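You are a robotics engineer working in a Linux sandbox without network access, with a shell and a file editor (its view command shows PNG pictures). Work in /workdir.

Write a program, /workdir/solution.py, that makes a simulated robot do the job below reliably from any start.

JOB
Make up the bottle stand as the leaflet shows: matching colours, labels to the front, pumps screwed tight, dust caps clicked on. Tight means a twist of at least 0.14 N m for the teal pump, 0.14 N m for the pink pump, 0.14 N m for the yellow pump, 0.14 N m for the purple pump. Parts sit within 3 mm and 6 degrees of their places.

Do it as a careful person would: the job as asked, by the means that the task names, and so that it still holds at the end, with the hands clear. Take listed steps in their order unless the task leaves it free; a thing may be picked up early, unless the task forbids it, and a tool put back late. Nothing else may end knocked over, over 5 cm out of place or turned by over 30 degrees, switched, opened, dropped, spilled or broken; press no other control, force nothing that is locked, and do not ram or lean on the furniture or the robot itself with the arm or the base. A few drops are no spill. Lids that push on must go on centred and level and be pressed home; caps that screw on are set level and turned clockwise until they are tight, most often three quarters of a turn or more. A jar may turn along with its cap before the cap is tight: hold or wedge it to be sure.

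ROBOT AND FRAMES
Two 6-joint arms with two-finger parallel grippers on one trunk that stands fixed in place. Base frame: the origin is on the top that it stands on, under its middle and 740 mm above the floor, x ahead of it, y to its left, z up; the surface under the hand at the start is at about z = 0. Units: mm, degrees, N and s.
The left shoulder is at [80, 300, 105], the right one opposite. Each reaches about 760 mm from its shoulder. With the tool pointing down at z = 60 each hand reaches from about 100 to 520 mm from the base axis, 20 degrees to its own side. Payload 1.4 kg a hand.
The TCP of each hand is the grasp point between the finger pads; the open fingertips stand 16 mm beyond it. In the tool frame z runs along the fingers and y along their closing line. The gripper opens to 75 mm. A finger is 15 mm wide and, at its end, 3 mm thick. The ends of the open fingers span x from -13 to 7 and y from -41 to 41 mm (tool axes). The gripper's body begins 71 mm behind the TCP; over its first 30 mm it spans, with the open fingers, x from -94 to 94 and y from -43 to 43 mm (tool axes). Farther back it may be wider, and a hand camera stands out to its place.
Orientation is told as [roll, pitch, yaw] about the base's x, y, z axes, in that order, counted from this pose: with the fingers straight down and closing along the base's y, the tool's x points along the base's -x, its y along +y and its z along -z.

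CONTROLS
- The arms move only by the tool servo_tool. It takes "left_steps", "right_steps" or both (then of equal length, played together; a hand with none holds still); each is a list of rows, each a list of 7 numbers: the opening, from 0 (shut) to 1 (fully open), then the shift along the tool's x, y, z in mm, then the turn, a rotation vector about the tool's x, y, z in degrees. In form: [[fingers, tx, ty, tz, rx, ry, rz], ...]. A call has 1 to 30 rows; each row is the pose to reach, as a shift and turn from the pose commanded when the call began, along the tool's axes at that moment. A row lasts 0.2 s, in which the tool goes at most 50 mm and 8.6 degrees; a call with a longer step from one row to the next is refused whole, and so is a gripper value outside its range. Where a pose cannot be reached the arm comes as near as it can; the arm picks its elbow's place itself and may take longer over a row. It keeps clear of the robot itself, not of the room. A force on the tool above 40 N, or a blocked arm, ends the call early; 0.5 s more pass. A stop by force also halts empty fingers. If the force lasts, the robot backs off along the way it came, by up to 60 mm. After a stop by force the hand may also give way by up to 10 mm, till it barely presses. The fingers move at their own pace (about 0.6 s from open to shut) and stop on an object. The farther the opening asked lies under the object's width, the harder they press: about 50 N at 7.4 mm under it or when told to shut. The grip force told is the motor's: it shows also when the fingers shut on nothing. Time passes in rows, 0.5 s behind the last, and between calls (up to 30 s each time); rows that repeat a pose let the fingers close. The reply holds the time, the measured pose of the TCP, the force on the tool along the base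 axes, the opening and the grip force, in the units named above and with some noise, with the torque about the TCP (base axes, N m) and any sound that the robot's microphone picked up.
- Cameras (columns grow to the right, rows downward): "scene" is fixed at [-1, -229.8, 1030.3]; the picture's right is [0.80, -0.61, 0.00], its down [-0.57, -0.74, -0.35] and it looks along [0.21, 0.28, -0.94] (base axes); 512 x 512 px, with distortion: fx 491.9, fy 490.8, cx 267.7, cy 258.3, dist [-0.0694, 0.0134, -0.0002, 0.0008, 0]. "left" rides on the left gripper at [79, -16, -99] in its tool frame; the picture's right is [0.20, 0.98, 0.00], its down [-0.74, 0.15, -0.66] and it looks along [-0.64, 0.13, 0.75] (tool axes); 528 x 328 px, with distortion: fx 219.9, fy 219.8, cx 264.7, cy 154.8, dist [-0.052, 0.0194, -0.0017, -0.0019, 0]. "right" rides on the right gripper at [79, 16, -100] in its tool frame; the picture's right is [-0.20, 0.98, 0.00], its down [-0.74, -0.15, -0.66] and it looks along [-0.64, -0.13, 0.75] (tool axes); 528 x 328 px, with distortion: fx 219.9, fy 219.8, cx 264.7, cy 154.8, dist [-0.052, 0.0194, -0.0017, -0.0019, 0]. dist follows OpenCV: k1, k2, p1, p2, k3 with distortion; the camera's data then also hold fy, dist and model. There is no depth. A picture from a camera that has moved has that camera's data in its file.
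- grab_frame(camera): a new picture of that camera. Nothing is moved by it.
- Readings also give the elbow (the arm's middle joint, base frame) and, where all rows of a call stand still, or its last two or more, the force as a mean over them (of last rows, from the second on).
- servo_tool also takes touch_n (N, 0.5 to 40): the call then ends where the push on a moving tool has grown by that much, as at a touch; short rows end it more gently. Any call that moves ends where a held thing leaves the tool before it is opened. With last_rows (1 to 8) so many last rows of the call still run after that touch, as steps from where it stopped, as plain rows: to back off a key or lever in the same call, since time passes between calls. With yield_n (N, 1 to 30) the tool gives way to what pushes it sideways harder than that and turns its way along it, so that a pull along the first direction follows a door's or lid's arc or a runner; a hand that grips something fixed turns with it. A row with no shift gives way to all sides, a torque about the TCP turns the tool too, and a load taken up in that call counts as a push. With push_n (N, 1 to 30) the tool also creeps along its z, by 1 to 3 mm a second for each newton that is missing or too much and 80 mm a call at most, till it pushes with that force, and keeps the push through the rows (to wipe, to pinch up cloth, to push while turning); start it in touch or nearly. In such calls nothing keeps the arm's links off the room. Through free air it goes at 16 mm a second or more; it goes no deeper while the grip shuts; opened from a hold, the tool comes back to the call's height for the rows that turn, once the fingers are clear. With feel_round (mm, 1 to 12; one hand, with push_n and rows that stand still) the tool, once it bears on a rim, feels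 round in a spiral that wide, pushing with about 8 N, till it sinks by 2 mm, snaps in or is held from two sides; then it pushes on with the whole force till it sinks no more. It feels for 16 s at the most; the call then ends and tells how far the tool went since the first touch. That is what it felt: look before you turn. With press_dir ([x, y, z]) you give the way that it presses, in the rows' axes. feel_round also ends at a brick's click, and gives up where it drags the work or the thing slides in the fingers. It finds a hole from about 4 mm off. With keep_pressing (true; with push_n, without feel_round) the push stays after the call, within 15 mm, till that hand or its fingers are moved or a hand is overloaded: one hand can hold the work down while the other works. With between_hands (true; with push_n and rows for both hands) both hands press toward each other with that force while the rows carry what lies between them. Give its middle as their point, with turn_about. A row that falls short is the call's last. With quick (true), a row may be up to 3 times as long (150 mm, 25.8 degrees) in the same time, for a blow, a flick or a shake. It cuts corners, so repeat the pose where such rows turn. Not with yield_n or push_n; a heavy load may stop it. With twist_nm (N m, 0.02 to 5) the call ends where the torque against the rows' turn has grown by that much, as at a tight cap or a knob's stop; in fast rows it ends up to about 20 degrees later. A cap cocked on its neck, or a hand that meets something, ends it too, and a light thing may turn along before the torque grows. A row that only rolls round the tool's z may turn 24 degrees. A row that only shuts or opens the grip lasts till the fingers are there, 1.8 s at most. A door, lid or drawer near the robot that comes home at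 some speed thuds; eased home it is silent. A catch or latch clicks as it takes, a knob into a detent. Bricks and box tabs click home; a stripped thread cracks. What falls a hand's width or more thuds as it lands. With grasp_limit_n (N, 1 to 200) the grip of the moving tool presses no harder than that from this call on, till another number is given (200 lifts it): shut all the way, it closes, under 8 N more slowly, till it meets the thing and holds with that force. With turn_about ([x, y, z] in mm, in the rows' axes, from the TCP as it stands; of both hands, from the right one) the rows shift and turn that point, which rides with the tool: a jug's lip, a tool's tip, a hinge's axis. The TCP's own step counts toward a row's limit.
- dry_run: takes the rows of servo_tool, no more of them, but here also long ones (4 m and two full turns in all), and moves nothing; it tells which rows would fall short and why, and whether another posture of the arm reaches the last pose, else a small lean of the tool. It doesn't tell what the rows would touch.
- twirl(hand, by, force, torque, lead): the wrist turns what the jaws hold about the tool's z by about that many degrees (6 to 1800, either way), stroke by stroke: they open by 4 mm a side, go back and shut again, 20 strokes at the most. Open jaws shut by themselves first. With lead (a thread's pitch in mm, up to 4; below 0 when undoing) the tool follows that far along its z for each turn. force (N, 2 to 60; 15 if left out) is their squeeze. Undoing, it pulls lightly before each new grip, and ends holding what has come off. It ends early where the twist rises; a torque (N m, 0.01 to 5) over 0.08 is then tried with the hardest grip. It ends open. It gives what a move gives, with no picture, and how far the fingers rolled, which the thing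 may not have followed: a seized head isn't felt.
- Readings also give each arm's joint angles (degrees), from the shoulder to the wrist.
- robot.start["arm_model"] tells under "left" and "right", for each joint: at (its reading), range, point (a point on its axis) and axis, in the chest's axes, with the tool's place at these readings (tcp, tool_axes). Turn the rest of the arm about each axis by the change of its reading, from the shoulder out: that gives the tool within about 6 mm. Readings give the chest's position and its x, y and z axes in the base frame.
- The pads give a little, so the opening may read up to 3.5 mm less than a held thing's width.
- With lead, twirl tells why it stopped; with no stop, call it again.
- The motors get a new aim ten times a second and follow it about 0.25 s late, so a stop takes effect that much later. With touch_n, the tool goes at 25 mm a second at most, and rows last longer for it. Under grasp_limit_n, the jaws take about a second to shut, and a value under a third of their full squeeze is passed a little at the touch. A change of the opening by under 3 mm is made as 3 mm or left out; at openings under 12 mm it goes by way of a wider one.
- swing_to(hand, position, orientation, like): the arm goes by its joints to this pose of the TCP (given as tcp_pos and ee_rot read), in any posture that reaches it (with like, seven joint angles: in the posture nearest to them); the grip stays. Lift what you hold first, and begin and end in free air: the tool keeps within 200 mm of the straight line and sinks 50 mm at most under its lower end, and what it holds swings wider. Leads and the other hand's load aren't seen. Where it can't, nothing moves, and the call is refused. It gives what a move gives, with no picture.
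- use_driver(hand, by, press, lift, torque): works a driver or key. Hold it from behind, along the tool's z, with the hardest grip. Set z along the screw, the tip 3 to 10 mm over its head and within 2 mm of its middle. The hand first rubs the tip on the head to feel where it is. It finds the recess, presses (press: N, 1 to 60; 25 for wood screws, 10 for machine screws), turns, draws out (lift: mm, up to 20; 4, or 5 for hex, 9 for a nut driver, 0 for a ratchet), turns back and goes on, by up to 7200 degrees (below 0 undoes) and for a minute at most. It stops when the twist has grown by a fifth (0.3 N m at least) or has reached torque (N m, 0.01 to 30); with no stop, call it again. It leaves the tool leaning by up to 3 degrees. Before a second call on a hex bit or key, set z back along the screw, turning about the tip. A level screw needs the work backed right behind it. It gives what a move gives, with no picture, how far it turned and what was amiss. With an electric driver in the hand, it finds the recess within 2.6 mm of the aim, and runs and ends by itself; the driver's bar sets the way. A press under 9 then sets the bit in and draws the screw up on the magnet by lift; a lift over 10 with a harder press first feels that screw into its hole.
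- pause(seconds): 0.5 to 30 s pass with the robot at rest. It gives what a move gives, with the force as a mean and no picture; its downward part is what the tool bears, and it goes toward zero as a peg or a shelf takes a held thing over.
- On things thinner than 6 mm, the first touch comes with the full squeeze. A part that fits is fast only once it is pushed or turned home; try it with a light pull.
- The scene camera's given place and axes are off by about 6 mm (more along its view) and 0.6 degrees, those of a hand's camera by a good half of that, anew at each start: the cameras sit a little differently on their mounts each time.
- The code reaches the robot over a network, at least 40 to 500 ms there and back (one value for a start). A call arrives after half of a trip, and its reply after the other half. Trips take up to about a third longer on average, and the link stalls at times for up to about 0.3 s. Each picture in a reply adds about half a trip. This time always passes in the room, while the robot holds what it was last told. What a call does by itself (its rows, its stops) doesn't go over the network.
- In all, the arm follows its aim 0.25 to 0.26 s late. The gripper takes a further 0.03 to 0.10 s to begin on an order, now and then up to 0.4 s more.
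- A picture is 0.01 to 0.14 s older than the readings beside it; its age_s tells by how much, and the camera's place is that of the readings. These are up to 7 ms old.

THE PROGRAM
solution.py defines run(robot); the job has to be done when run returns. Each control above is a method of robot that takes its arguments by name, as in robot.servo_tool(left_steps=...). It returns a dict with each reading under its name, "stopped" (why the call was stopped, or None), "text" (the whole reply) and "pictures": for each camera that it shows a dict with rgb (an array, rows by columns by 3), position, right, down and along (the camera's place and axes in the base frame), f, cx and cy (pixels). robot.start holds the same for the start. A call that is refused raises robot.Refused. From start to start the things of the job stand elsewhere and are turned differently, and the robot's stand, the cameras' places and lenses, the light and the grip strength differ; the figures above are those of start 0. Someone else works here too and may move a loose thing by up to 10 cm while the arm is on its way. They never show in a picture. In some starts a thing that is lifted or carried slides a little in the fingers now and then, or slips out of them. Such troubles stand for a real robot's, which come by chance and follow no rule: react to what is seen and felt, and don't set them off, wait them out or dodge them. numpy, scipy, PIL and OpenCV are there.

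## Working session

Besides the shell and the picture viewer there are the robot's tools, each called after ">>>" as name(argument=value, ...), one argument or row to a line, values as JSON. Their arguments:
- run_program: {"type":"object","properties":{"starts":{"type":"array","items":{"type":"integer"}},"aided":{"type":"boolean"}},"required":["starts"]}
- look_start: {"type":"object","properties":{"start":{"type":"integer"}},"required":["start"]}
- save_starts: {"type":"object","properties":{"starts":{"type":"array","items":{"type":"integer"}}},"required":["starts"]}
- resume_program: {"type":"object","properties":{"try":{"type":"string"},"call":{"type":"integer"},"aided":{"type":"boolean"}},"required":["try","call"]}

Start 0 reads:
time_s: 0.0
left_tcp_pos: [398.3, 297.0, 123.9]
left_ee_rot: [-0.2, 0.3, 0.1]
left_ft_force: [-0.4, -0.7, 0.3]
left_torque: [0.02, 0.02, -0.01]
left_opening: 75.0
left_finger_force: 0.0
left_joint angles: [0.4, 25.2, 0.0, 74.0, 81.1, 89.8, 0.4]
left_elbow: [192.0, 299.1, 344.1]
right_tcp_pos: [397.8, -296.8, 122.3]
right_ee_rot: [0.2, 1.2, 0.2]
right_ft_force: [-0.1, 0.0, 0.3]
right_torque: [-0.01, 0.03, 0.0]
right_opening: 75.0
right_finger_force: 0.2
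right_joint angles: [0.4, 25.9, 0.0, 73.5, 81.8, 89.8, 0.2]
right_elbow: [195.1, -299.0, 342.9]
chest position: [-0.0, 0.0, 105.0]
chest axes: [[1.0, 0.0, 0.0], [0.0, 1.0, 0.0], [0.0, 0.0, 1.0]]
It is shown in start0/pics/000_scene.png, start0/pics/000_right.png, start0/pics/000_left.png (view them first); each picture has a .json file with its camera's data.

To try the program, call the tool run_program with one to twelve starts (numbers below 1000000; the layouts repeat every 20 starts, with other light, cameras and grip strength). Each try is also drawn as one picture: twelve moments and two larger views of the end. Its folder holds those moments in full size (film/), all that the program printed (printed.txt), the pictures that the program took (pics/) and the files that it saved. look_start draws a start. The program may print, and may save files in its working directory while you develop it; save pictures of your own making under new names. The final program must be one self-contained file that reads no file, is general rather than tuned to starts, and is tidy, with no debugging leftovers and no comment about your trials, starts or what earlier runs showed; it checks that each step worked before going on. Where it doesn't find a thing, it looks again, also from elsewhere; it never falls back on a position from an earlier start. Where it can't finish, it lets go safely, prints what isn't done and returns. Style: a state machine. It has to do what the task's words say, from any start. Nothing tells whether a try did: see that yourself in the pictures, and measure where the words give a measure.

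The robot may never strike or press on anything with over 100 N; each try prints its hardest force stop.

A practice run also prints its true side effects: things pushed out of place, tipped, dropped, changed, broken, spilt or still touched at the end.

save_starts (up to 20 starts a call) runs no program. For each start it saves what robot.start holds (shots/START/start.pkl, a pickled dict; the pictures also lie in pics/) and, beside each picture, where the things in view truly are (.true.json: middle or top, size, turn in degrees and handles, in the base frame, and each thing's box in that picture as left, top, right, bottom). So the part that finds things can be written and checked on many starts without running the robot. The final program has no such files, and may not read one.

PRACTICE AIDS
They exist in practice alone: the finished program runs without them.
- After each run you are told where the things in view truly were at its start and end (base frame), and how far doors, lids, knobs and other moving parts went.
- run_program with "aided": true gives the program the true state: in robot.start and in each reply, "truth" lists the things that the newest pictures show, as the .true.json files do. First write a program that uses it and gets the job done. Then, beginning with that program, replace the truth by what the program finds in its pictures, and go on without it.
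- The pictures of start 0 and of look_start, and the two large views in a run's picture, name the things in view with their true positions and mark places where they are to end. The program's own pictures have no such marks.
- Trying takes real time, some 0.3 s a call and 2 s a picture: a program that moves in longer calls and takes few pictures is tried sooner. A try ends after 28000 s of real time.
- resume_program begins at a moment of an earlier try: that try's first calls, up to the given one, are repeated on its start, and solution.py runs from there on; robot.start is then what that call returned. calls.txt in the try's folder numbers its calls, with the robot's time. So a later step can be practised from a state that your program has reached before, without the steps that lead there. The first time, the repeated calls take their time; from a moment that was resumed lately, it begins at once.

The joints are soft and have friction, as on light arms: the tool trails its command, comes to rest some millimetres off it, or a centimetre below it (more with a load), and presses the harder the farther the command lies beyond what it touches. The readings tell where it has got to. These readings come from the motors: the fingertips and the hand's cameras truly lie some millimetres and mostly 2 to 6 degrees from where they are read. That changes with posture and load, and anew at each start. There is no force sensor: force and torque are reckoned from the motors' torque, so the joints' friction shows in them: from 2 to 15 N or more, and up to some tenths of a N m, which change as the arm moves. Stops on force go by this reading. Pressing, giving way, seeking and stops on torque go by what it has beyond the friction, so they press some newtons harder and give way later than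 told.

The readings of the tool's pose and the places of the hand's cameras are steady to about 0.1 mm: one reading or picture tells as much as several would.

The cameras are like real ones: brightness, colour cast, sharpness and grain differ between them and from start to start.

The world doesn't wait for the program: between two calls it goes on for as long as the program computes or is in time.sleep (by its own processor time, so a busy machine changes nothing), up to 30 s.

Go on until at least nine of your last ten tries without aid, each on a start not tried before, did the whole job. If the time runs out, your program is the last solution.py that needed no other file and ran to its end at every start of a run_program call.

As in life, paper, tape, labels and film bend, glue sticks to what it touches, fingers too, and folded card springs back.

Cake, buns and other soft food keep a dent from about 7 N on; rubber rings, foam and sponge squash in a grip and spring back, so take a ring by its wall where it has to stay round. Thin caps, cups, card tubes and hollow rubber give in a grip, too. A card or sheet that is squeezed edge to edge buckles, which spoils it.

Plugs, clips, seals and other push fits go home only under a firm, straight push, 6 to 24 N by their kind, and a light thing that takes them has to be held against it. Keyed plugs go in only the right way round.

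```bash
cd /workdir; ls -laR . | head -50; cat start0/pics/*.json; nproc; free -g; python3 -c "import cv2, scipy, numpy; print(cv2.__version__, scipy.__version__, numpy.__version__)"; python3 --version; pip list 2>/dev/null
```

```text
.:
total 16
drwxr-xr-x  4 agent agent 4096 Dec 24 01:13 .
drwxr-xr-x 22 root  root  4096 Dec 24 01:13 ..
drwxr-xr-x  2 agent agent 4096 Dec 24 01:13 pics
drwxr-xr-x  3 agent agent 4096 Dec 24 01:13 start0

./pics:
total 8
drwxr-xr-x 2 agent agent 4096 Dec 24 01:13 .
drwxr-xr-x 4 agent agent 4096 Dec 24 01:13 ..

./start0:
total 12
drwxr-xr-x 3 agent agent 4096 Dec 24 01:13 .
drwxr-xr-x 4 agent agent 4096 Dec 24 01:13 ..
drwxr-xr-x 2 agent agent 4096 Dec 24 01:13 pics

./start0/pics:
total 860
drwxr-xr-x 2 agent agent   4096 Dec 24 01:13 .
drwxr-xr-x 3 agent agent   4096 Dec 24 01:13 ..
-rw-r--r-- 1 agent agent    273 Jan  1  1970 000_left.json
-rw-r--r-- 1 agent agent 233065 Jan  1  1970 000_left.png
-rw-r--r-- 1 agent agent    272 Jan  1  1970 000_right.json
-rw-r--r-- 1 agent agent 213229 Jan  1  1970 000_right.png
-rw-r--r-- 1 agent agent    275 Jan  1  1970 000_scene.json
-rw-r--r-- 1 agent agent 407211 Jan  1  1970 000_scene.png
{"position": [320.3, 280.6, 223.2], "right": [-0.2036, 0.979, -0.0011], "down": [0.7418, 0.1551, 0.6524], "along": [0.6389, 0.132, -0.7579], "f": 219.9, "cx": 264.7, "cy": 154.8, "fy": 219.8, "dist": [-0.052, 0.0194, -0.0017, -0.0019, 0], "model": "radial", "age_s": 0.029}{"position": [321.5, -279.9, 223.6], "right": [0.2, 0.9798, 0.0004], "down": [0.7532, -0.1539, 0.6395], "along": [0.6267, -0.1277, -0.7688], "f": 219.9, "cx": 264.7, "cy": 154.8, "fy": 219.8, "dist": [-0.052, 0.0194, -0.0017, -0.0019, 0], "model": "radial", "age_s": 0.03}{"position": [-1.0, -229.8, 1030.3], "right": [0.7958, -0.6055, 0.0], "down":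 [-0.5663, -0.7443, -0.3541], "along": [0.2144, 0.2818, -0.9352], "f": 491.9, "cx": 267.7, "cy": 258.3, "fy": 490.8, "dist": [-0.0694, 0.0134, -0.0002, 0.0008, 0], "model": "radial", "age_s": 0.119}2
               total        used        free      shared  buff/cache   available
Mem:               3           0           3           0           0           3
Swap:              0           0           0
4.12.0 1.16.1 2.3.5
Python 3.13.15
```

View /workdir/start0/pics/000_scene.png

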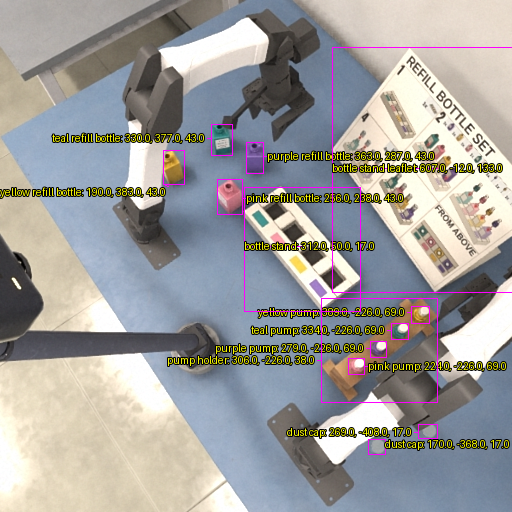

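View /workdir/start0/pics/000_right.png

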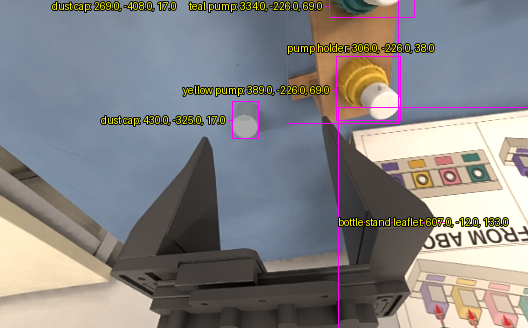

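View /workdir/start0/pics/000_left.png

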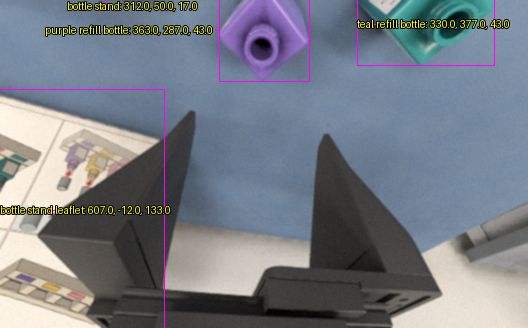

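>>> save_starts(
  starts=[0,1,2,3,4,5,6,7,8,9,10,11,12,13,14,15,16,17,18,19],
)

```text
shots/0: start.pkl, pics/000_scene.true.json, pics/000_right.true.json, pics/000_left.true.json
shots/1: start.pkl, pics/000_scene.true.json, pics/000_right.true.json, pics/000_left.true.json
shots/2: start.pkl, pics/000_scene.true.json, pics/000_right.true.json, pics/000_left.true.json
shots/3: start.pkl, pics/000_scene.true.json, pics/000_right.true.json, pics/000_left.true.json
shots/4: start.pkl, pics/000_scene.true.json, pics/000_right.true.json, pics/000_left.true.json
shots/5: start.pkl, pics/000_scene.true.json, pics/000_right.true.json, pics/000_left.true.json
shots/6: start.pkl, pics/000_scene.true.json, pics/000_right.true.json, pics/000_left.true.json
shots/7: start.pkl, pics/000_scene.true.json, pics/000_right.true.json, pics/000_left.true.json
shots/8: start.pkl, pics/000_scene.true.json, pics/000_right.true.json, pics/000_left.true.json
shots/9: start.pkl, pics/000_scene.true.json, pics/000_right.true.json, pics/000_left.true.json
shots/10: start.pkl, pics/000_scene.true.json, pics/000_right.true.json, pics/000_left.true.json
shots/11: start.pkl, pics/000_scene.true.json, pics/000_right.true.json, pics/000_left.true.json
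shots/12: start.pkl, pics/000_scene.true.json, pics/000_right.true.json, pics/000_left.true.json
shots/13: start.pkl, pics/000_scene.true.json, pics/000_right.true.json, pics/000_left.true.json
shots/14: start.pkl, pics/000_scene.true.json, pics/000_right.true.json, pics/000_left.true.json
shots/15: start.pkl, pics/000_scene.true.json, pics/000_right.true.json, pics/000_left.true.json
shots/16: start.pkl, pics/000_scene.true.json, pics/000_right.true.json, pics/000_left.true.json
shots/17: start.pkl, pics/000_scene.true.json, pics/000_right.true.json, pics/000_left.true.json
shots/18: start.pkl, pics/000_scene.true.json, pics/000_right.true.json, pics/000_left.true.json
shots/19: start.pkl, pics/000_scene.true.json, pics/000_right.true.json, pics/000_left.true.json
```

```bash
cd /workdir; ls shots/0 shots/0/pics; cat shots/0/pics/000_scene.true.json; echo; cat shots/0/pics/000_right.true.json; echo; python3 -c "
import pickle
d=pickle.load(open('shots/0/start.pkl','rb'))
for k,v in d.items():
    if k=='pictures':
        for c,p in v.items(): print(c,{a:(b if a!='rgb' else b.shape) for a,b in p.items()})
    else: print(k,':',v)
"
```

```text
shots/0:
pics
start.pkl

shots/0/pics:
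000_left.json
000_left.png
000_left.true.json
000_right.json
000_right.png
000_right.true.json
000_scene.json
000_scene.png
000_scene.true.json
{"time_s": 0.0, "things": [{"name": "teal refill bottle", "centre": [330.0, 377.0, 43.0], "size": [40.0, 40.0, 86.0], "yaw": -25.0, "tilt": 0, "foot_top_z": [0.0, 86.0], "box": [211, 124, 232, 155]}, {"name": "pink refill bottle", "centre": [256.0, 238.0, 43.0], "size": [40.0, 40.0, 86.0], "yaw": -88.0, "tilt": 0, "foot_top_z": [0.0, 86.0], "box": [217, 179, 242, 214]}, {"name": "yellow refill bottle", "centre": [190.0, 383.0, 43.0], "size": [40.0, 40.0, 86.0], "yaw": -96.0, "tilt": 0, "foot_top_z": [0.0, 86.0], "box": [163, 150, 184, 184]}, {"name": "purple refill bottle", "centre": [363.0, 287.0, 43.0], "size": [40.0, 40.0, 86.0], "yaw": 54.0, "tilt": 0, "foot_top_z": [0.0, 86.0], "box": [246, 142, 263, 173]}, {"name": "teal pump", "centre": [334.0, -226.0, 69.0], "size": [27.0, 27.0, 109.0], "yaw": -90.0, "tilt": 0, "foot_top_z": [14.0, 123.0], "box": [391, 323, 408, 339]}, {"name": "pink pump", "centre": [224.0, -226.0, 69.0], "size": [27.0, 27.0, 109.0], "yaw": -90.0, "tilt": 0, "foot_top_z": [14.0, 123.0], "box": [348, 358, 364, 374]}, {"name": "dust cap", "centre": [170.0, -368.0, 17.0], "size": [28.0, 28.0, 33.0], "yaw": 100.0, "tilt": 0, "foot_top_z": [0.0, 33.0], "box": [368, 439, 385, 454]}, {"name": "yellow pump", "centre": [389.0, -226.0, 69.0], "size": [27.0, 27.0, 109.0], "yaw": -90.0, "tilt": 0, "foot_top_z": [14.0, 123.0], "box": [411, 306, 429, 323]}, {"name": "dust cap", "centre": [430.0, -325.0, 17.0], "size": [28.0, 28.0, 33.0], "yaw": -112.0, "tilt": 0, "foot_top_z": [0.0, 33.0]}, {"name": "purple pump", "centre": [279.0, -226.0, 69.0], "size": [27.0, 27.0, 109.0], "yaw": -90.0, "tilt": 0, "foot_top_z": [14.0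, 123.0], "box": [370, 341, 386, 357]}, {"name": "dust cap", "centre": [269.0, -408.0, 17.0], "size": [28.0, 28.0, 33.0], "yaw": -108.0, "tilt": 0, "foot_top_z": [0.0, 33.0], "box": [418, 424, 437, 438]}, {"name": "pump holder", "centre": [306.0, -226.0, 38.0], "size": [242.0, 90.0, 76.0], "yaw": 0.0, "tilt": 0, "foot_top_z": [0.0, 76.0], "box": [321, 298, 437, 402]}, {"name": "bottle stand", "centre": [312.0, 50.0, 17.0], "size": [280.0, 105.0, 34.0], "yaw": -90.0, "tilt": 0, "foot_top_z": [0.0, 34.0], "box": [244, 187, 360, 311]}, {"name": "bottle stand leaflet", "centre": [607.0, -12.0, 133.0], "size": [420.0, 193.0, 265.0], "yaw": -97.0, "tilt": 0, "foot_top_z": [0.0, 265.0], "box": [332, 47, 543, 292]}]}
{"time_s": 0.0, "things": [{"name": "teal refill bottle", "centre": [330.0, 377.0, 43.0], "size": [40.0, 40.0, 86.0], "yaw": -25.0, "tilt": 0, "foot_top_z": [0.0, 86.0]}, {"name": "pink refill bottle", "centre": [256.0, 238.0, 43.0], "size": [40.0, 40.0, 86.0], "yaw": -88.0, "tilt": 0, "foot_top_z": [0.0, 86.0]}, {"name": "yellow refill bottle", "centre": [190.0, 383.0, 43.0], "size": [40.0, 40.0, 86.0], "yaw": -96.0, "tilt": 0, "foot_top_z": [0.0, 86.0]}, {"name": "purple refill bottle", "centre": [363.0, 287.0, 43.0], "size": [40.0, 40.0, 86.0], "yaw": 54.0, "tilt": 0, "foot_top_z": [0.0, 86.0]}, {"name": "teal pump", "centre": [334.0, -226.0, 69.0], "size": [27.0, 27.0, 109.0], "yaw": -90.0, "tilt": 0, "foot_top_z": [14.0, 123.0], "box": [329, -22, 414, 17]}, {"name": "pink pump", "centre": [224.0, -226.0, 69.0], "size": [27.0, 27.0, 109.0], "yaw": -90.0, "tilt": 0, "foot_top_z": [14.0, 123.0]}, {"name": "dust cap", "centre": [170.0, -368.0, 17.0], "size": [28.0, 28.0, 33.0], "yaw": 100.0, "tilt": 0, "foot_top_z": [0.0, 33.0]}, {"name": "yellow pump", "centre": [389.0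, -226.0, 69.0], "size": [27.0, 27.0, 109.0], "yaw": -90.0, "tilt": 0, "foot_top_z": [14.0, 123.0], "box": [336, 56, 400, 120]}, {"name": "dust cap", "centre": [430.0, -325.0, 17.0], "size": [28.0, 28.0, 33.0], "yaw": -112.0, "tilt": 0, "foot_top_z": [0.0, 33.0], "box": [232, 101, 258, 138]}, {"name": "purple pump", "centre": [279.0, -226.0, 69.0], "size": [27.0, 27.0, 109.0], "yaw": -90.0, "tilt": 0, "foot_top_z": [14.0, 123.0]}, {"name": "dust cap", "centre": [269.0, -408.0, 17.0], "size": [28.0, 28.0, 33.0], "yaw": -108.0, "tilt": 0, "foot_top_z": [0.0, 33.0], "box": [52, -23, 102, -17]}, {"name": "pump holder", "centre": [306.0, -226.0, 38.0], "size": [242.0, 90.0, 76.0], "yaw": 0.0, "tilt": 0, "foot_top_z": [0.0, 76.0], "box": [287, -23, 398, 123]}, {"name": "bottle stand", "centre": [312.0, 50.0, 17.0], "size": [280.0, 105.0, 34.0], "yaw": -90.0, "tilt": 0, "foot_top_z": [0.0, 34.0]}, {"name": "bottle stand leaflet", "centre": [607.0, -12.0, 133.0], "size": [420.0, 193.0, 265.0], "yaw": -97.0, "tilt": 0, "foot_top_z": [0.0, 265.0], "box": [338, 107, 550, 332]}]}
stopped : None
text : time_s: 0.0
left_tcp_pos: [398.3, 297.0, 123.9]
left_ee_rot: [-0.2, 0.3, 0.1]
left_ft_force: [-0.4, -0.7, 0.3]
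left_torque: [0.02, 0.02, -0.01]
left_opening: 75.0
left_finger_force: 0.0
left_joint angles: [0.4, 25.2, 0.0, 74.0, 81.1, 89.8, 0.4]
left_elbow: [192.0, 299.1, 344.1]
right_tcp_pos: [397.8, -296.8, 122.3]
right_ee_rot: [0.2, 1.2, 0.2]
right_ft_force: [-0.1, 0.0, 0.3]
right_torque: [-0.01, 0.03, 0.0]
right_opening: 75.0
right_finger_force: 0.2
right_joint angles: [0.4, 25.9, 0.0, 73.5, 81.8, 89.8, 0.2]
right_elbow: [195.1, -299.0, 342.9]
chest position: [-0.0, 0.0, 105.0]
chest axes: [[1.0, 0.0, 0.0], [0.0, 1.0, 0.0], [0.0, 0.0, 1.0]]
time_s : 0.0
left_tcp_pos : [398.3, 297.0, 123.9]
left_ee_rot : [-0.2, 0.3, 0.1]
left_ft_force : [-0.4, -0.7, 0.3]
left_torque : [0.02, 0.02, -0.01]
left_opening : 75.0
left_finger_force : 0.0
left_joint angles : [0.4, 25.2, 0.0, 74.0, 81.1, 89.8, 0.4]
left_elbow : [192.0, 299.1, 344.1]
right_tcp_pos : [397.8, -296.8, 122.3]
right_ee_rot : [0.2, 1.2, 0.2]
right_ft_force : [-0.1, 0.0, 0.3]
right_torque : [-0.01, 0.03, 0.0]
right_opening : 75.0
right_finger_force : 0.2
right_joint angles : [0.4, 25.9, 0.0, 73.5, 81.8, 89.8, 0.2]
right_elbow : [195.1, -299.0, 342.9]
chest position : [-0.0, 0.0, 105.0]
chest axes : [[1.0, 0.0, 0.0], [0.0, 1.0, 0.0], [0.0, 0.0, 1.0]]
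scene {'position': array([-1.0000e+00, -2.2980e+02,  1.0303e+03]), 'right': array([ 0.7958, -0.6055,  0.    ]), 'down': array([-0.5663, -0.7443, -0.3541]), 'along': array([ 0.2144,  0.2818, -0.9352]), 'f': 491.9, 'cx': 267.7, 'cy': 258.3, 'fy': 490.8, 'dist': array([-0.0694,  0.0134, -0.0002,  0.0008,  0.    ]), 'model': 'radial', 'age_s': 0.119, 'rgb': (512, 512, 3)}
right {'position': array([ 321.5, -279.9,  223.6]), 'right': array([2.000e-01, 9.798e-01, 4.000e-04]), 'down': array([ 0.7532, -0.1539,  0.6395]), 'along': array([ 0.6267, -0.1277, -0.7688]), 'f': 219.9, 'cx': 264.7, 'cy': 154.8, 'fy': 219.8, 'dist': array([-0.052 ,  0.0194, -0.0017, -0.0019,  0.    ]), 'model': 'radial', 'age_s': 0.03, 'rgb': (328, 528, 3)}
left {'position': array([320.3, 280.6, 223.2]), 'right': array([-0.2036,  0.979 , -0.0011]), 'down': array([0.7418, 0.1551, 0.6524]), 'along': array([ 0.6389,  0.132 , -0.7579]), 'f': 219.9, 'cx': 264.7, 'cy': 154.8, 'fy': 219.8, 'dist': array([-0.052 ,  0.0194, -0.0017, -0.0019,  0.    ]), 'model': 'radial', 'age_s': 0.029, 'rgb': (328, 528, 3)}
arm_model : {'left': {'at': [0.36, 25.16, 0.0, 74.02, 81.12, 89.82, 0.44], 'range': [[-148.0, 173.0], [-88.0, 118.0], [0.0, 0.0], [2.0, 175.0], [-88.0, 88.0], [2.0, 178.0], [-118.0, 118.0]], 'point': [[60.0, 300.0, -40.9], [80.0, 299.8, 0.0], [80.0, 299.8, 0.0], [192.3, 299.1, 239.0], [443.7, 297.6, 259.1], [482.8, 297.4, 184.9], [443.1, 297.5, 149.8]], 'axis': [[0.0, 0.0, -1.0], [0.0063, 1.0, 0.0], [0.0, 0.0, 0.0], [0.0063, 1.0, 0.0], [0.0063, 1.0, 0.0], [1.0, -0.0063, -0.0052], [0.0052, 0.0032, 1.0]], 'slides': [False, False, False, False, False, False, False], 'tcp': [398.4, 297.0, 19.0], 'tool_axes': [[-1.0, -0.0014, 0.0052], [-0.0014, 1.0, -0.0032], [-0.0052, -0.0032, -1.0]]}, 'right': {'at': [0.4, 25.9, 0.0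, 73.52, 81.82, 89.75, 0.2], 'range': [[-148.0, 173.0], [-88.0, 118.0], [0.0, 0.0], [2.0, 175.0], [-88.0, 88.0], [2.0, 178.0], [-118.0, 118.0]], 'point': [[60.0, -300.0, -40.9], [80.0, -299.8, 0.0], [80.0, -299.8, 0.0], [195.3, -299.0, 237.5], [446.8, -297.3, 256.6], [484.7, -297.0, 181.8], [444.4, -297.1, 147.3]], 'axis': [[0.0, 0.0, 1.0], [-0.007, 1.0, 0.0], [0.0, 0.0, 0.0], [-0.007, 1.0, 0.0], [-0.007, 1.0, 0.0], [-0.9997, -0.007, 0.0216], [-0.0216, 0.0042, -0.9998]], 'slides': [False, False, False, False, False, False, False], 'tcp': [397.6, -296.8, 17.3], 'tool_axes': [[-0.9998, -0.0036, 0.0216], [-0.0035, 1.0, 0.0043], [-0.0216, 0.0042, -0.9998]]}}
```

```bash
cd /workdir; mkdir -p dev tmp; cat > dev/mont.py <<'E'
import sys, cv2, numpy as np
def mont(ims, cols, out, scale=1.0):
    ims=[cv2.resize(i,None,fx=scale,fy=scale,interpolation=cv2.INTER_CUBIC) if scale!=1 else i for i in ims]
    h=max(i.shape[0] for i in ims); w=max(i.shape[1] for i in ims)
    rows=(len(ims)+cols-1)//cols
    M=np.zeros((rows*h,cols*w,3),np.uint8)
    for k,i in enumerate(ims):
        M[k//cols*h:k//cols*h+i.shape[0],k%cols*w:k%cols*w+i.shape[1]]=i
    cv2.imwrite(out,M)
if __name__=='__main__':
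    out,cols,scale=sys.argv[1],int(sys.argv[2]),float(sys.argv[3])
    ims=[]
    for f in sys.argv[4:]:
        i=cv2.imread(f); cv2.putText(i,'/'.join(f.split('/')[-3:]).replace('pics/',''),(2,12),0,0.4,(0,0,255),1); ims.append(i)
    mont(ims,cols,out,scale)
E
python3 dev/mont.py tmp/a.png 3 1 shots/{0,1,2,3,4,5}/pics/000_scene.png
python3 dev/mont.py tmp/b.png 1 3 shots/0/pics/000_scene.png
python3 - <<'E'
import json
for s in range(20):
    t=json.load(open(f'shots/{s}/pics/000_scene.true.json'))['things']
    print(s,'|',' | '.join(f"{x['name'].replace(' refill bottle','B').replace(' pump','P').replace('dust ','').replace('bottle stand','S')} {x['centre'][0]:.0f},{x['centre'][1]:.0f},{x['yaw']:.0f}" for x in sorted(t,key=lambda x:x['name'].split()[-1])))
print({(x['name'],tuple(x['size']),tuple(x['foot_top_z'])) for s in range(20) for x in json.load(open(f'shots/{s}/pics/000_scene.true.json'))['things']})
E
```

```text
0 | tealB 330,377,-25 | pinkB 256,238,-88 | yellowB 190,383,-96 | purpleB 363,287,54 | cap 170,-368,100 | cap 430,-325,-112 | cap 269,-408,-108 | pump holder 306,-226,0 | S leaflet 607,-12,-97 | tealP 334,-226,-90 | pinkP 224,-226,-90 | yellowP 389,-226,-90 | purpleP 279,-226,-90 | S 312,50,-90
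1 | tealB 451,334,-96 | pinkB 179,245,-105 | yellowB 205,371,-115 | purpleB 376,357,-100 | cap 247,-253,157 | cap 415,-246,-106 | cap 266,-336,-72 | pump holder 233,-170,-2 | S leaflet 626,104,-90 | tealP 260,-171,-92 | pinkP 150,-167,-92 | yellowP 315,-173,-92 | purpleP 205,-169,-92 | S 312,100,-90
2 | tealB 402,541,-76 | pinkB 234,419,-117 | yellowB 128,422,-88 | purpleB 307,461,76 | cap 203,-141,-107 | cap 219,-200,-54 | cap 281,-161,-20 | cap 404,-239,-56 | pump holder 341,-28,-7 | S leaflet 601,307,-73 | tealP 369,-31,-97 | pinkP 259,-18,-97 | yellowP 423,-37,-97 | purpleP 314,-25,-97 | S 312,200,-90
3 | tealB 447,287,-54 | pinkB 265,160,-134 | yellowB 120,137,-91 | purpleB 402,168,-134 | cap 124,-404,-56 | cap 284,-446,2 | cap 440,-405,-98 | cap 209,-447,-98 | pump holder 273,-253,0 | S leaflet 550,-86,-89 | tealP 301,-253,-90 | pinkP 191,-252,-90 | yellowP 356,-253,-90 | purpleP 246,-252,-90 | S 313,-50,-90
4 | tealB 363,204,-38 | pinkB 138,111,-84 | yellowB 214,81,100 | purpleB 258,163,-89 | cap 163,-437,-97 | cap 223,-490,133 | cap 403,-469,-90 | cap 323,-476,-122 | pump holder 340,-369,2 | S leaflet 522,-35,-86 | tealP 367,-368,-88 | pinkP 258,-372,-88 | yellowP 422,-366,-88 | purpleP 312,-370,-88 | S 312,-100,-90
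5 | tealB 473,283,-60 | pinkB 215,223,-140 | yellowB 302,238,-105 | purpleB 443,112,-121 | cap 238,-324,-35 | cap 385,-342,-112 | cap 301,-401,-100 | pump holder 274,-210,-1 | S leaflet 594,6,-91 | tealP 301,-210,-91 | pinkP 192,-208,-91 | yellowP 356,-211,-91 | purpleP 247,-209,-91 | S 312,0,-90
6 | tealB 329,323,162 | pinkB 150,95,-80 | yellowB 179,240,-103 | purpleB 337,237,-94 | cap 134,-221,-79 | cap 424,-339,-83 | cap 341,-369,-125 | pump holder 331,-236,14 | S leaflet 605,86,-99 | tealP 358,-230,-76 | pinkP 251,-256,-76 | yellowP 412,-217,-75 | purpleP 307,-238,-88 | S 312,0,-90
7 | tealB 388,529,-90 | pinkB 142,409,-139 | yellowB 253,460,-52 | purpleB 386,406,-117 | cap 157,-179,88 | cap 395,-197,-74 | cap 312,-255,-111 | pump holder 334,-23,-11 | S leaflet 612,167,-97 | tealP 361,-28,-101 | pinkP 253,-7,-101 | yellowP 415,-38,-101 | purpleP 307,-18,-101 | S 312,200,-90
8 | tealB 334,241,-48 | pinkB 188,133,-97 | yellowB 251,216,-71 | purpleB 390,113,-131 | cap 217,-450,-63 | cap 462,-397,-121 | cap 343,-508,57 | pump holder 282,-337,-7 | S leaflet 547,-23,-86 | tealP 309,-340,-97 | pinkP 200,-328,-97 | yellowP 364,-347,-97 | purpleP 255,-334,-97 | S 312,-100,-90
9 | tealB 441,587,-48 | pinkB 138,384,-84 | yellowB 174,578,-43 | purpleB 345,546,-106 | cap 116,-50,-81 | cap 271,-180,-75 | cap 390,-7,-60 | cap 199,-39,-76 | pump holder 198,52,0 | S leaflet 626,315,-84 | tealP 226,52,-90 | pinkP 116,51,-90 | yellowP 281,53,-90 | purpleP 171,52,-90 | S 312,300,-90
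10 | tealB 358,428,-97 | pinkB 257,332,-106 | yellowB 154,360,90 | purpleB 424,300,-100 | cap 179,-267,-90 | cap 272,-314,-82 | cap 357,-245,5 | cap 379,-338,-102 | pump holder 322,-136,-12 | S leaflet 588,193,-93 | tealP 349,-142,-102 | pinkP 242,-119,-102 | yellowP 403,-153,-102 | purpleP 295,-130,-102 | S 312,100,-90
11 | tealB 404,203,133 | pinkB 159,85,-21 | yellowB 247,207,-114 | purpleB 370,117,-78 | cap 264,-429,50 | cap 132,-492,-35 | cap 390,-468,-120 | cap 252,-539,-122 | pump holder 286,-336,-5 | S leaflet 559,-213,-86 | tealP 313,-339,-95 | pinkP 203,-330,-95 | yellowP 368,-343,-95 | purpleP 258,-334,-95 | S 312,-100,-90
12 | tealB 452,273,-106 | pinkB 201,169,-142 | yellowB 239,282,-98 | purpleB 313,194,-94 | cap 153,-300,-160 | cap 136,-420,-68 | cap 352,-301,-59 | cap 253,-423,20 | pump holder 315,-214,-3 | S leaflet 602,-7,-94 | tealP 342,-216,-93 | pinkP 233,-210,-93 | yellowP 398,-222,-94 | purpleP 287,-213,-93 | S 312,0,-90
13 | tealB 449,-67,-53 | pinkB 122,-149,-82 | yellowB 163,-62,-136 | purpleB 433,-186,-106 | cap 240,-640,-85 | cap 259,-693,-103 | cap 420,-608,-178 | cap 412,-715,-67 | pump holder 256,-534,-13 | S leaflet 620,-284,-83 | tealP 283,-540,-103 | pinkP 176,-516,-103 | yellowP 337,-552,-103 | purpleP 229,-528,-103 | S 312,-300,-90
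14 | tealB 345,417,-108 | pinkB 207,231,149 | yellowB 204,398,-51 | purpleB 358,326,-133 | cap 380,-309,-7 | cap 449,-116,-116 | cap 253,-301,-121 | pump holder 266,-166,2 | S leaflet 607,129,-97 | tealP 293,-166,-88 | pinkP 183,-169,-88 | yellowP 348,-164,-88 | purpleP 238,-167,-88 | S 312,100,-90
15 | tealB 376,303,-71 | pinkB 129,103,-71 | yellowB 169,229,1 | purpleB 355,208,-97 | cap 169,-295,-84 | cap 335,-354,-66 | cap 463,-392,-117 | pump holder 278,-206,0 | S leaflet 571,-31,-79 | tealP 306,-206,-90 | pinkP 196,-205,-90 | yellowP 361,-206,-90 | purpleP 251,-206,-90 | S 312,0,-90
16 | tealB 401,191,169 | pinkB 212,61,-97 | yellowB 204,186,-120 | purpleB 389,105,-80 | cap 102,-429,-25 | cap 243,-537,-110 | cap 360,-447,158 | cap 299,-545,-109 | pump holder 313,-346,-7 | S leaflet 605,-57,-77 | tealP 340,-349,-97 | pinkP 231,-336,-97 | yellowP 395,-355,-97 | purpleP 286,-342,-97 | S 312,-100,-90
17 | tealB 343,248,-90 | pinkB 212,99,-83 | yellowB 230,217,-129 | cap 183,-467,48 | cap 251,-511,-57 | cap 245,-461,-85 | cap 346,-548,-76 | pump holder 296,-342,-2 | S leaflet 620,-50,-79 | tealP 324,-343,-92 | pinkP 214,-339,-92 | yellowP 379,-345,-92 | purpleP 269,-341,-92 | S 312,-100,-90
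18 | tealB 343,142,-52 | pinkB 138,-55,-95 | yellowB 265,64,54 | purpleB 337,2,-129 | cap 192,-562,-71 | cap 402,-569,-63 | cap 253,-643,95 | pump holder 298,-454,7 | tealP 325,-451,-83 | pinkP 216,-464,-83 | yellowP 379,-444,-83 | purpleP 270,-457,-83
19 | tealB 461,290,139 | pinkB 190,207,-124 | yellowB 254,312,-113 | purpleB 378,244,179 | cap 228,-313,-75 | cap 275,-314,-84 | cap 429,-199,-100 | cap 341,-387,-162 | pump holder 275,-211,1 | S leaflet 592,-39,-96 | tealP 303,-210,-89 | pinkP 193,-213,-89 | yellowP 358,-208,-89 | purpleP 248,-211,-89 | S 312,50,-90
{('bottle stand leaflet', (420.0, 193.0, 265.0), (0.0, 265.0)), ('teal pump', (27.0, 27.0, 109.0), (14.0, 123.0)), ('purple refill bottle', (40.0, 40.0, 86.0), (0.0, 86.0)), ('dust cap', (28.0, 28.0, 33.0), (0.0, 33.0)), ('yellow pump', (27.0, 27.0, 109.0), (14.0, 123.0)), ('purple pump', (27.0, 27.0, 109.0), (23.0, 132.0)), ('yellow refill bottle', (40.0, 40.0, 86.0), (0.0, 86.0)), ('teal refill bottle', (40.0, 40.0, 86.0), (0.0, 86.0)), ('purple pump', (27.0, 27.0, 109.0), (14.0, 123.0)), ('bottle stand', (280.0, 105.0, 34.0), (0.0, 34.0)), ('pump holder', (242.0, 90.0, 76.0), (0.0, 76.0)), ('pink pump', (27.0, 27.0, 109.0), (14.0, 123.0)), ('pink refill bottle', (40.0, 40.0, 86.0), (0.0, 86.0))}
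```

View /workdir/tmp/a.png

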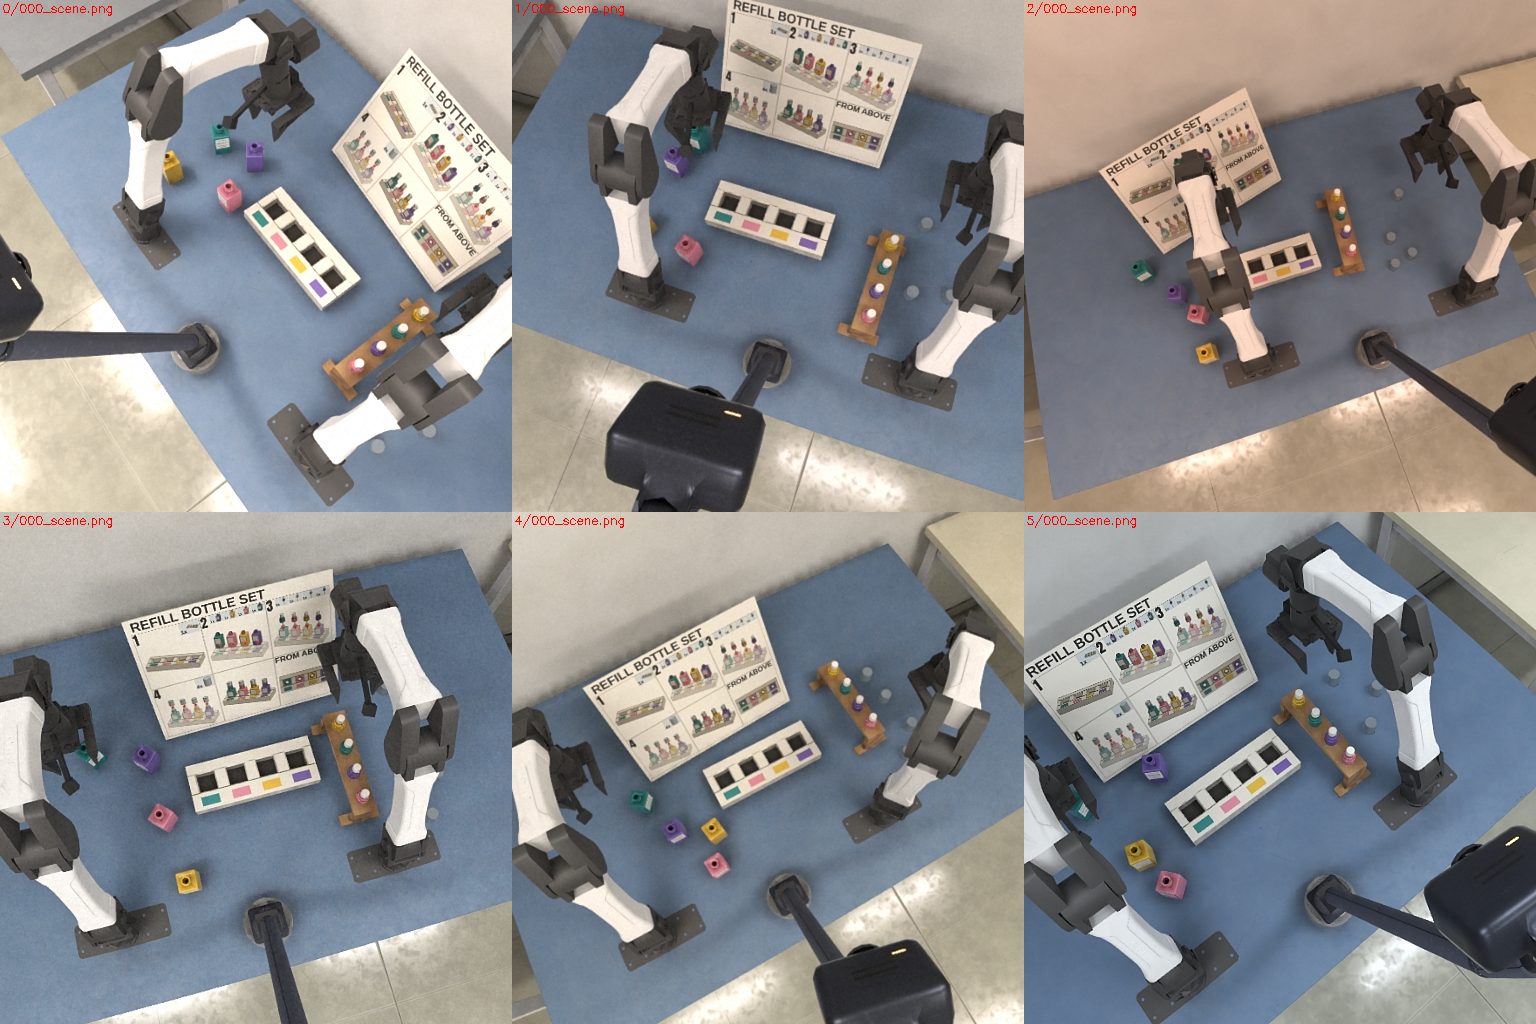

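View /workdir/tmp/b.png

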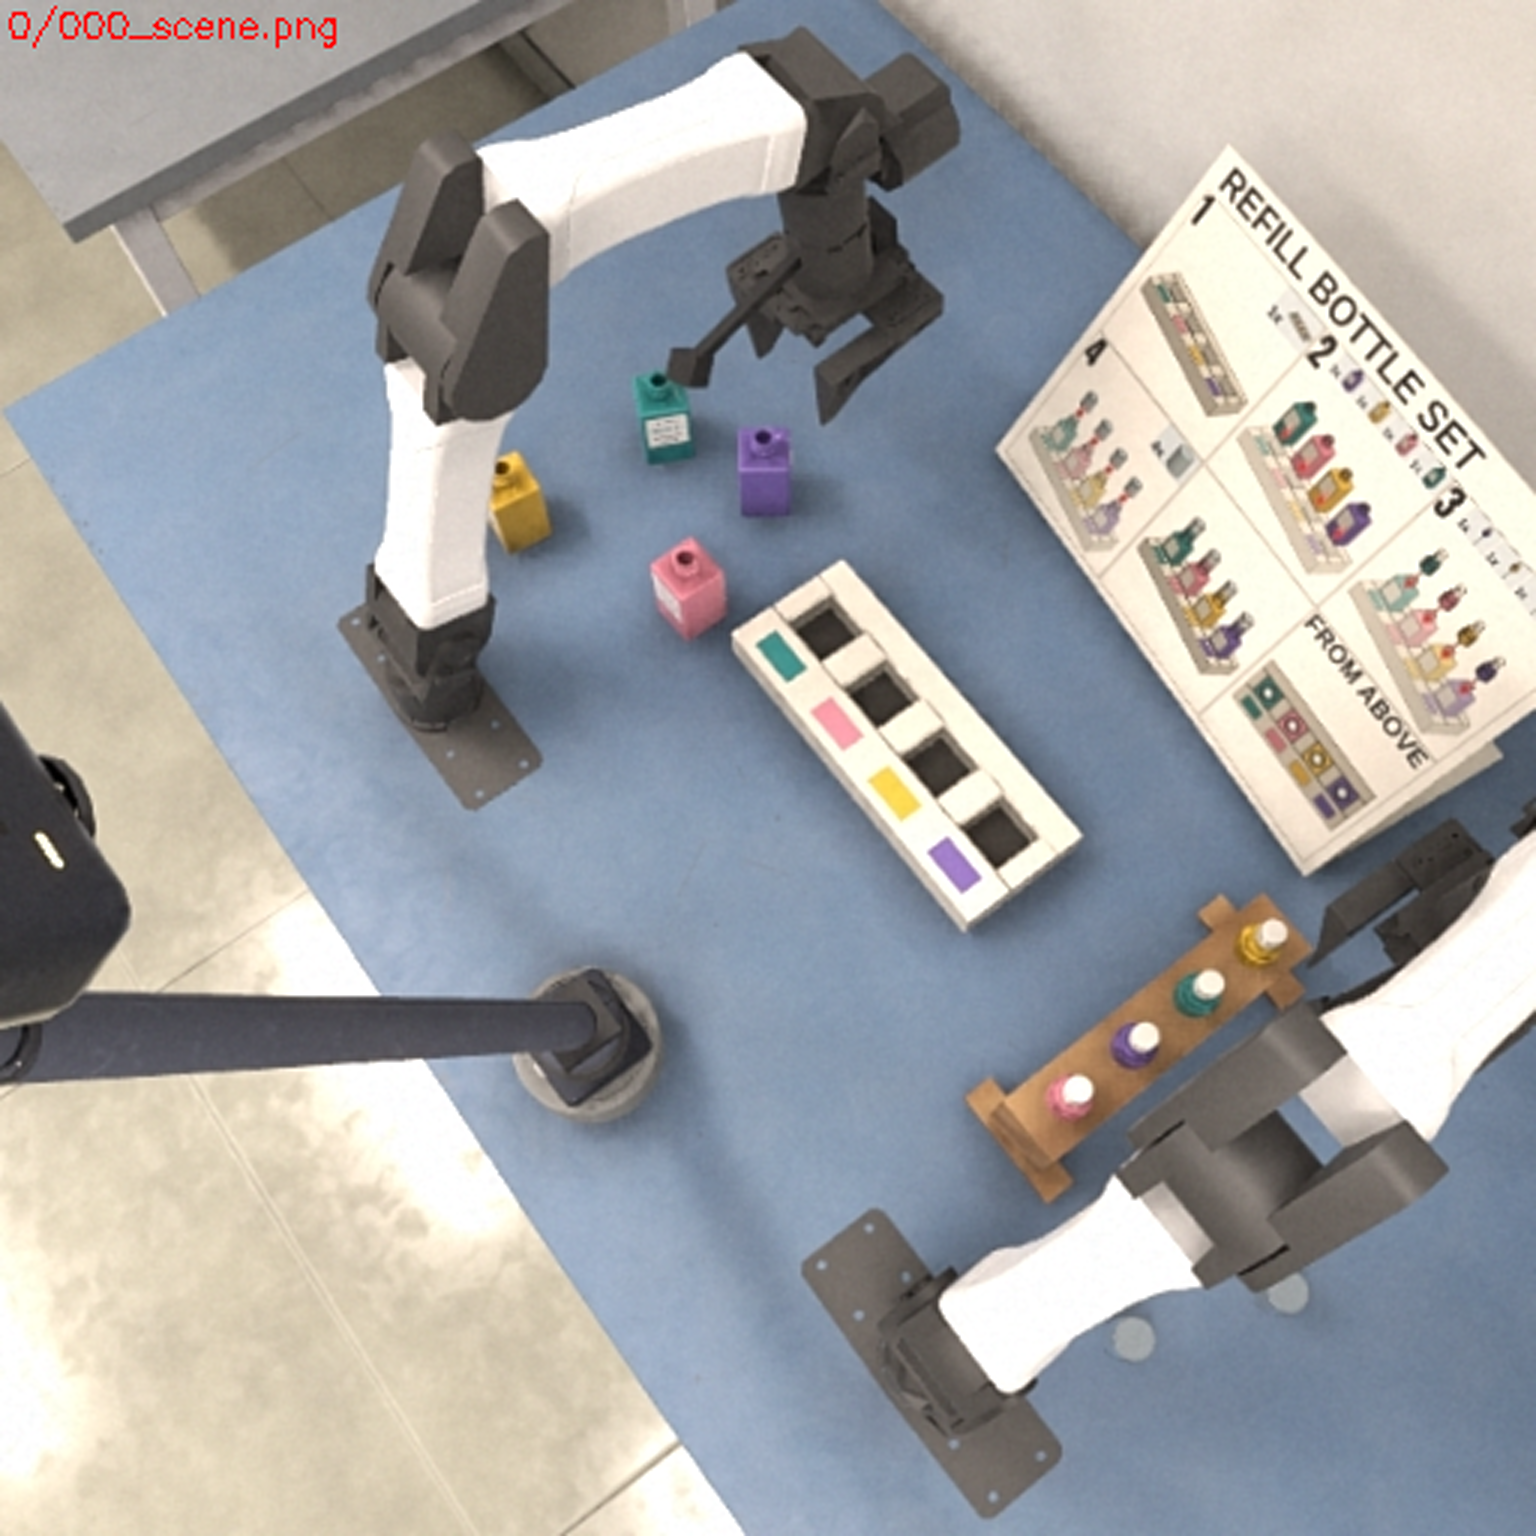

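```bash
cd /workdir; python3 dev/mont.py tmp/a.png 4 1 shots/{6,7,8,9,10,11,12,13}/pics/000_scene.png;  python3 dev/mont.py tmp/b.png 3 1 shots/{14,15,16,17,18,19}/pics/000_scene.png; python3 dev/mont.py tmp/c.png 4 1 shots/{1,2,3,4,5,6,7,8,9,10,11,12,13,14,15,16}/pics/000_right.png; python3 dev/mont.py tmp/d.png 4 1 shots/{1,2,3,4,5,6,7,8,9,10,11,12,13,14,15,19}/pics/000_left.png
```

```text
(no output)
```

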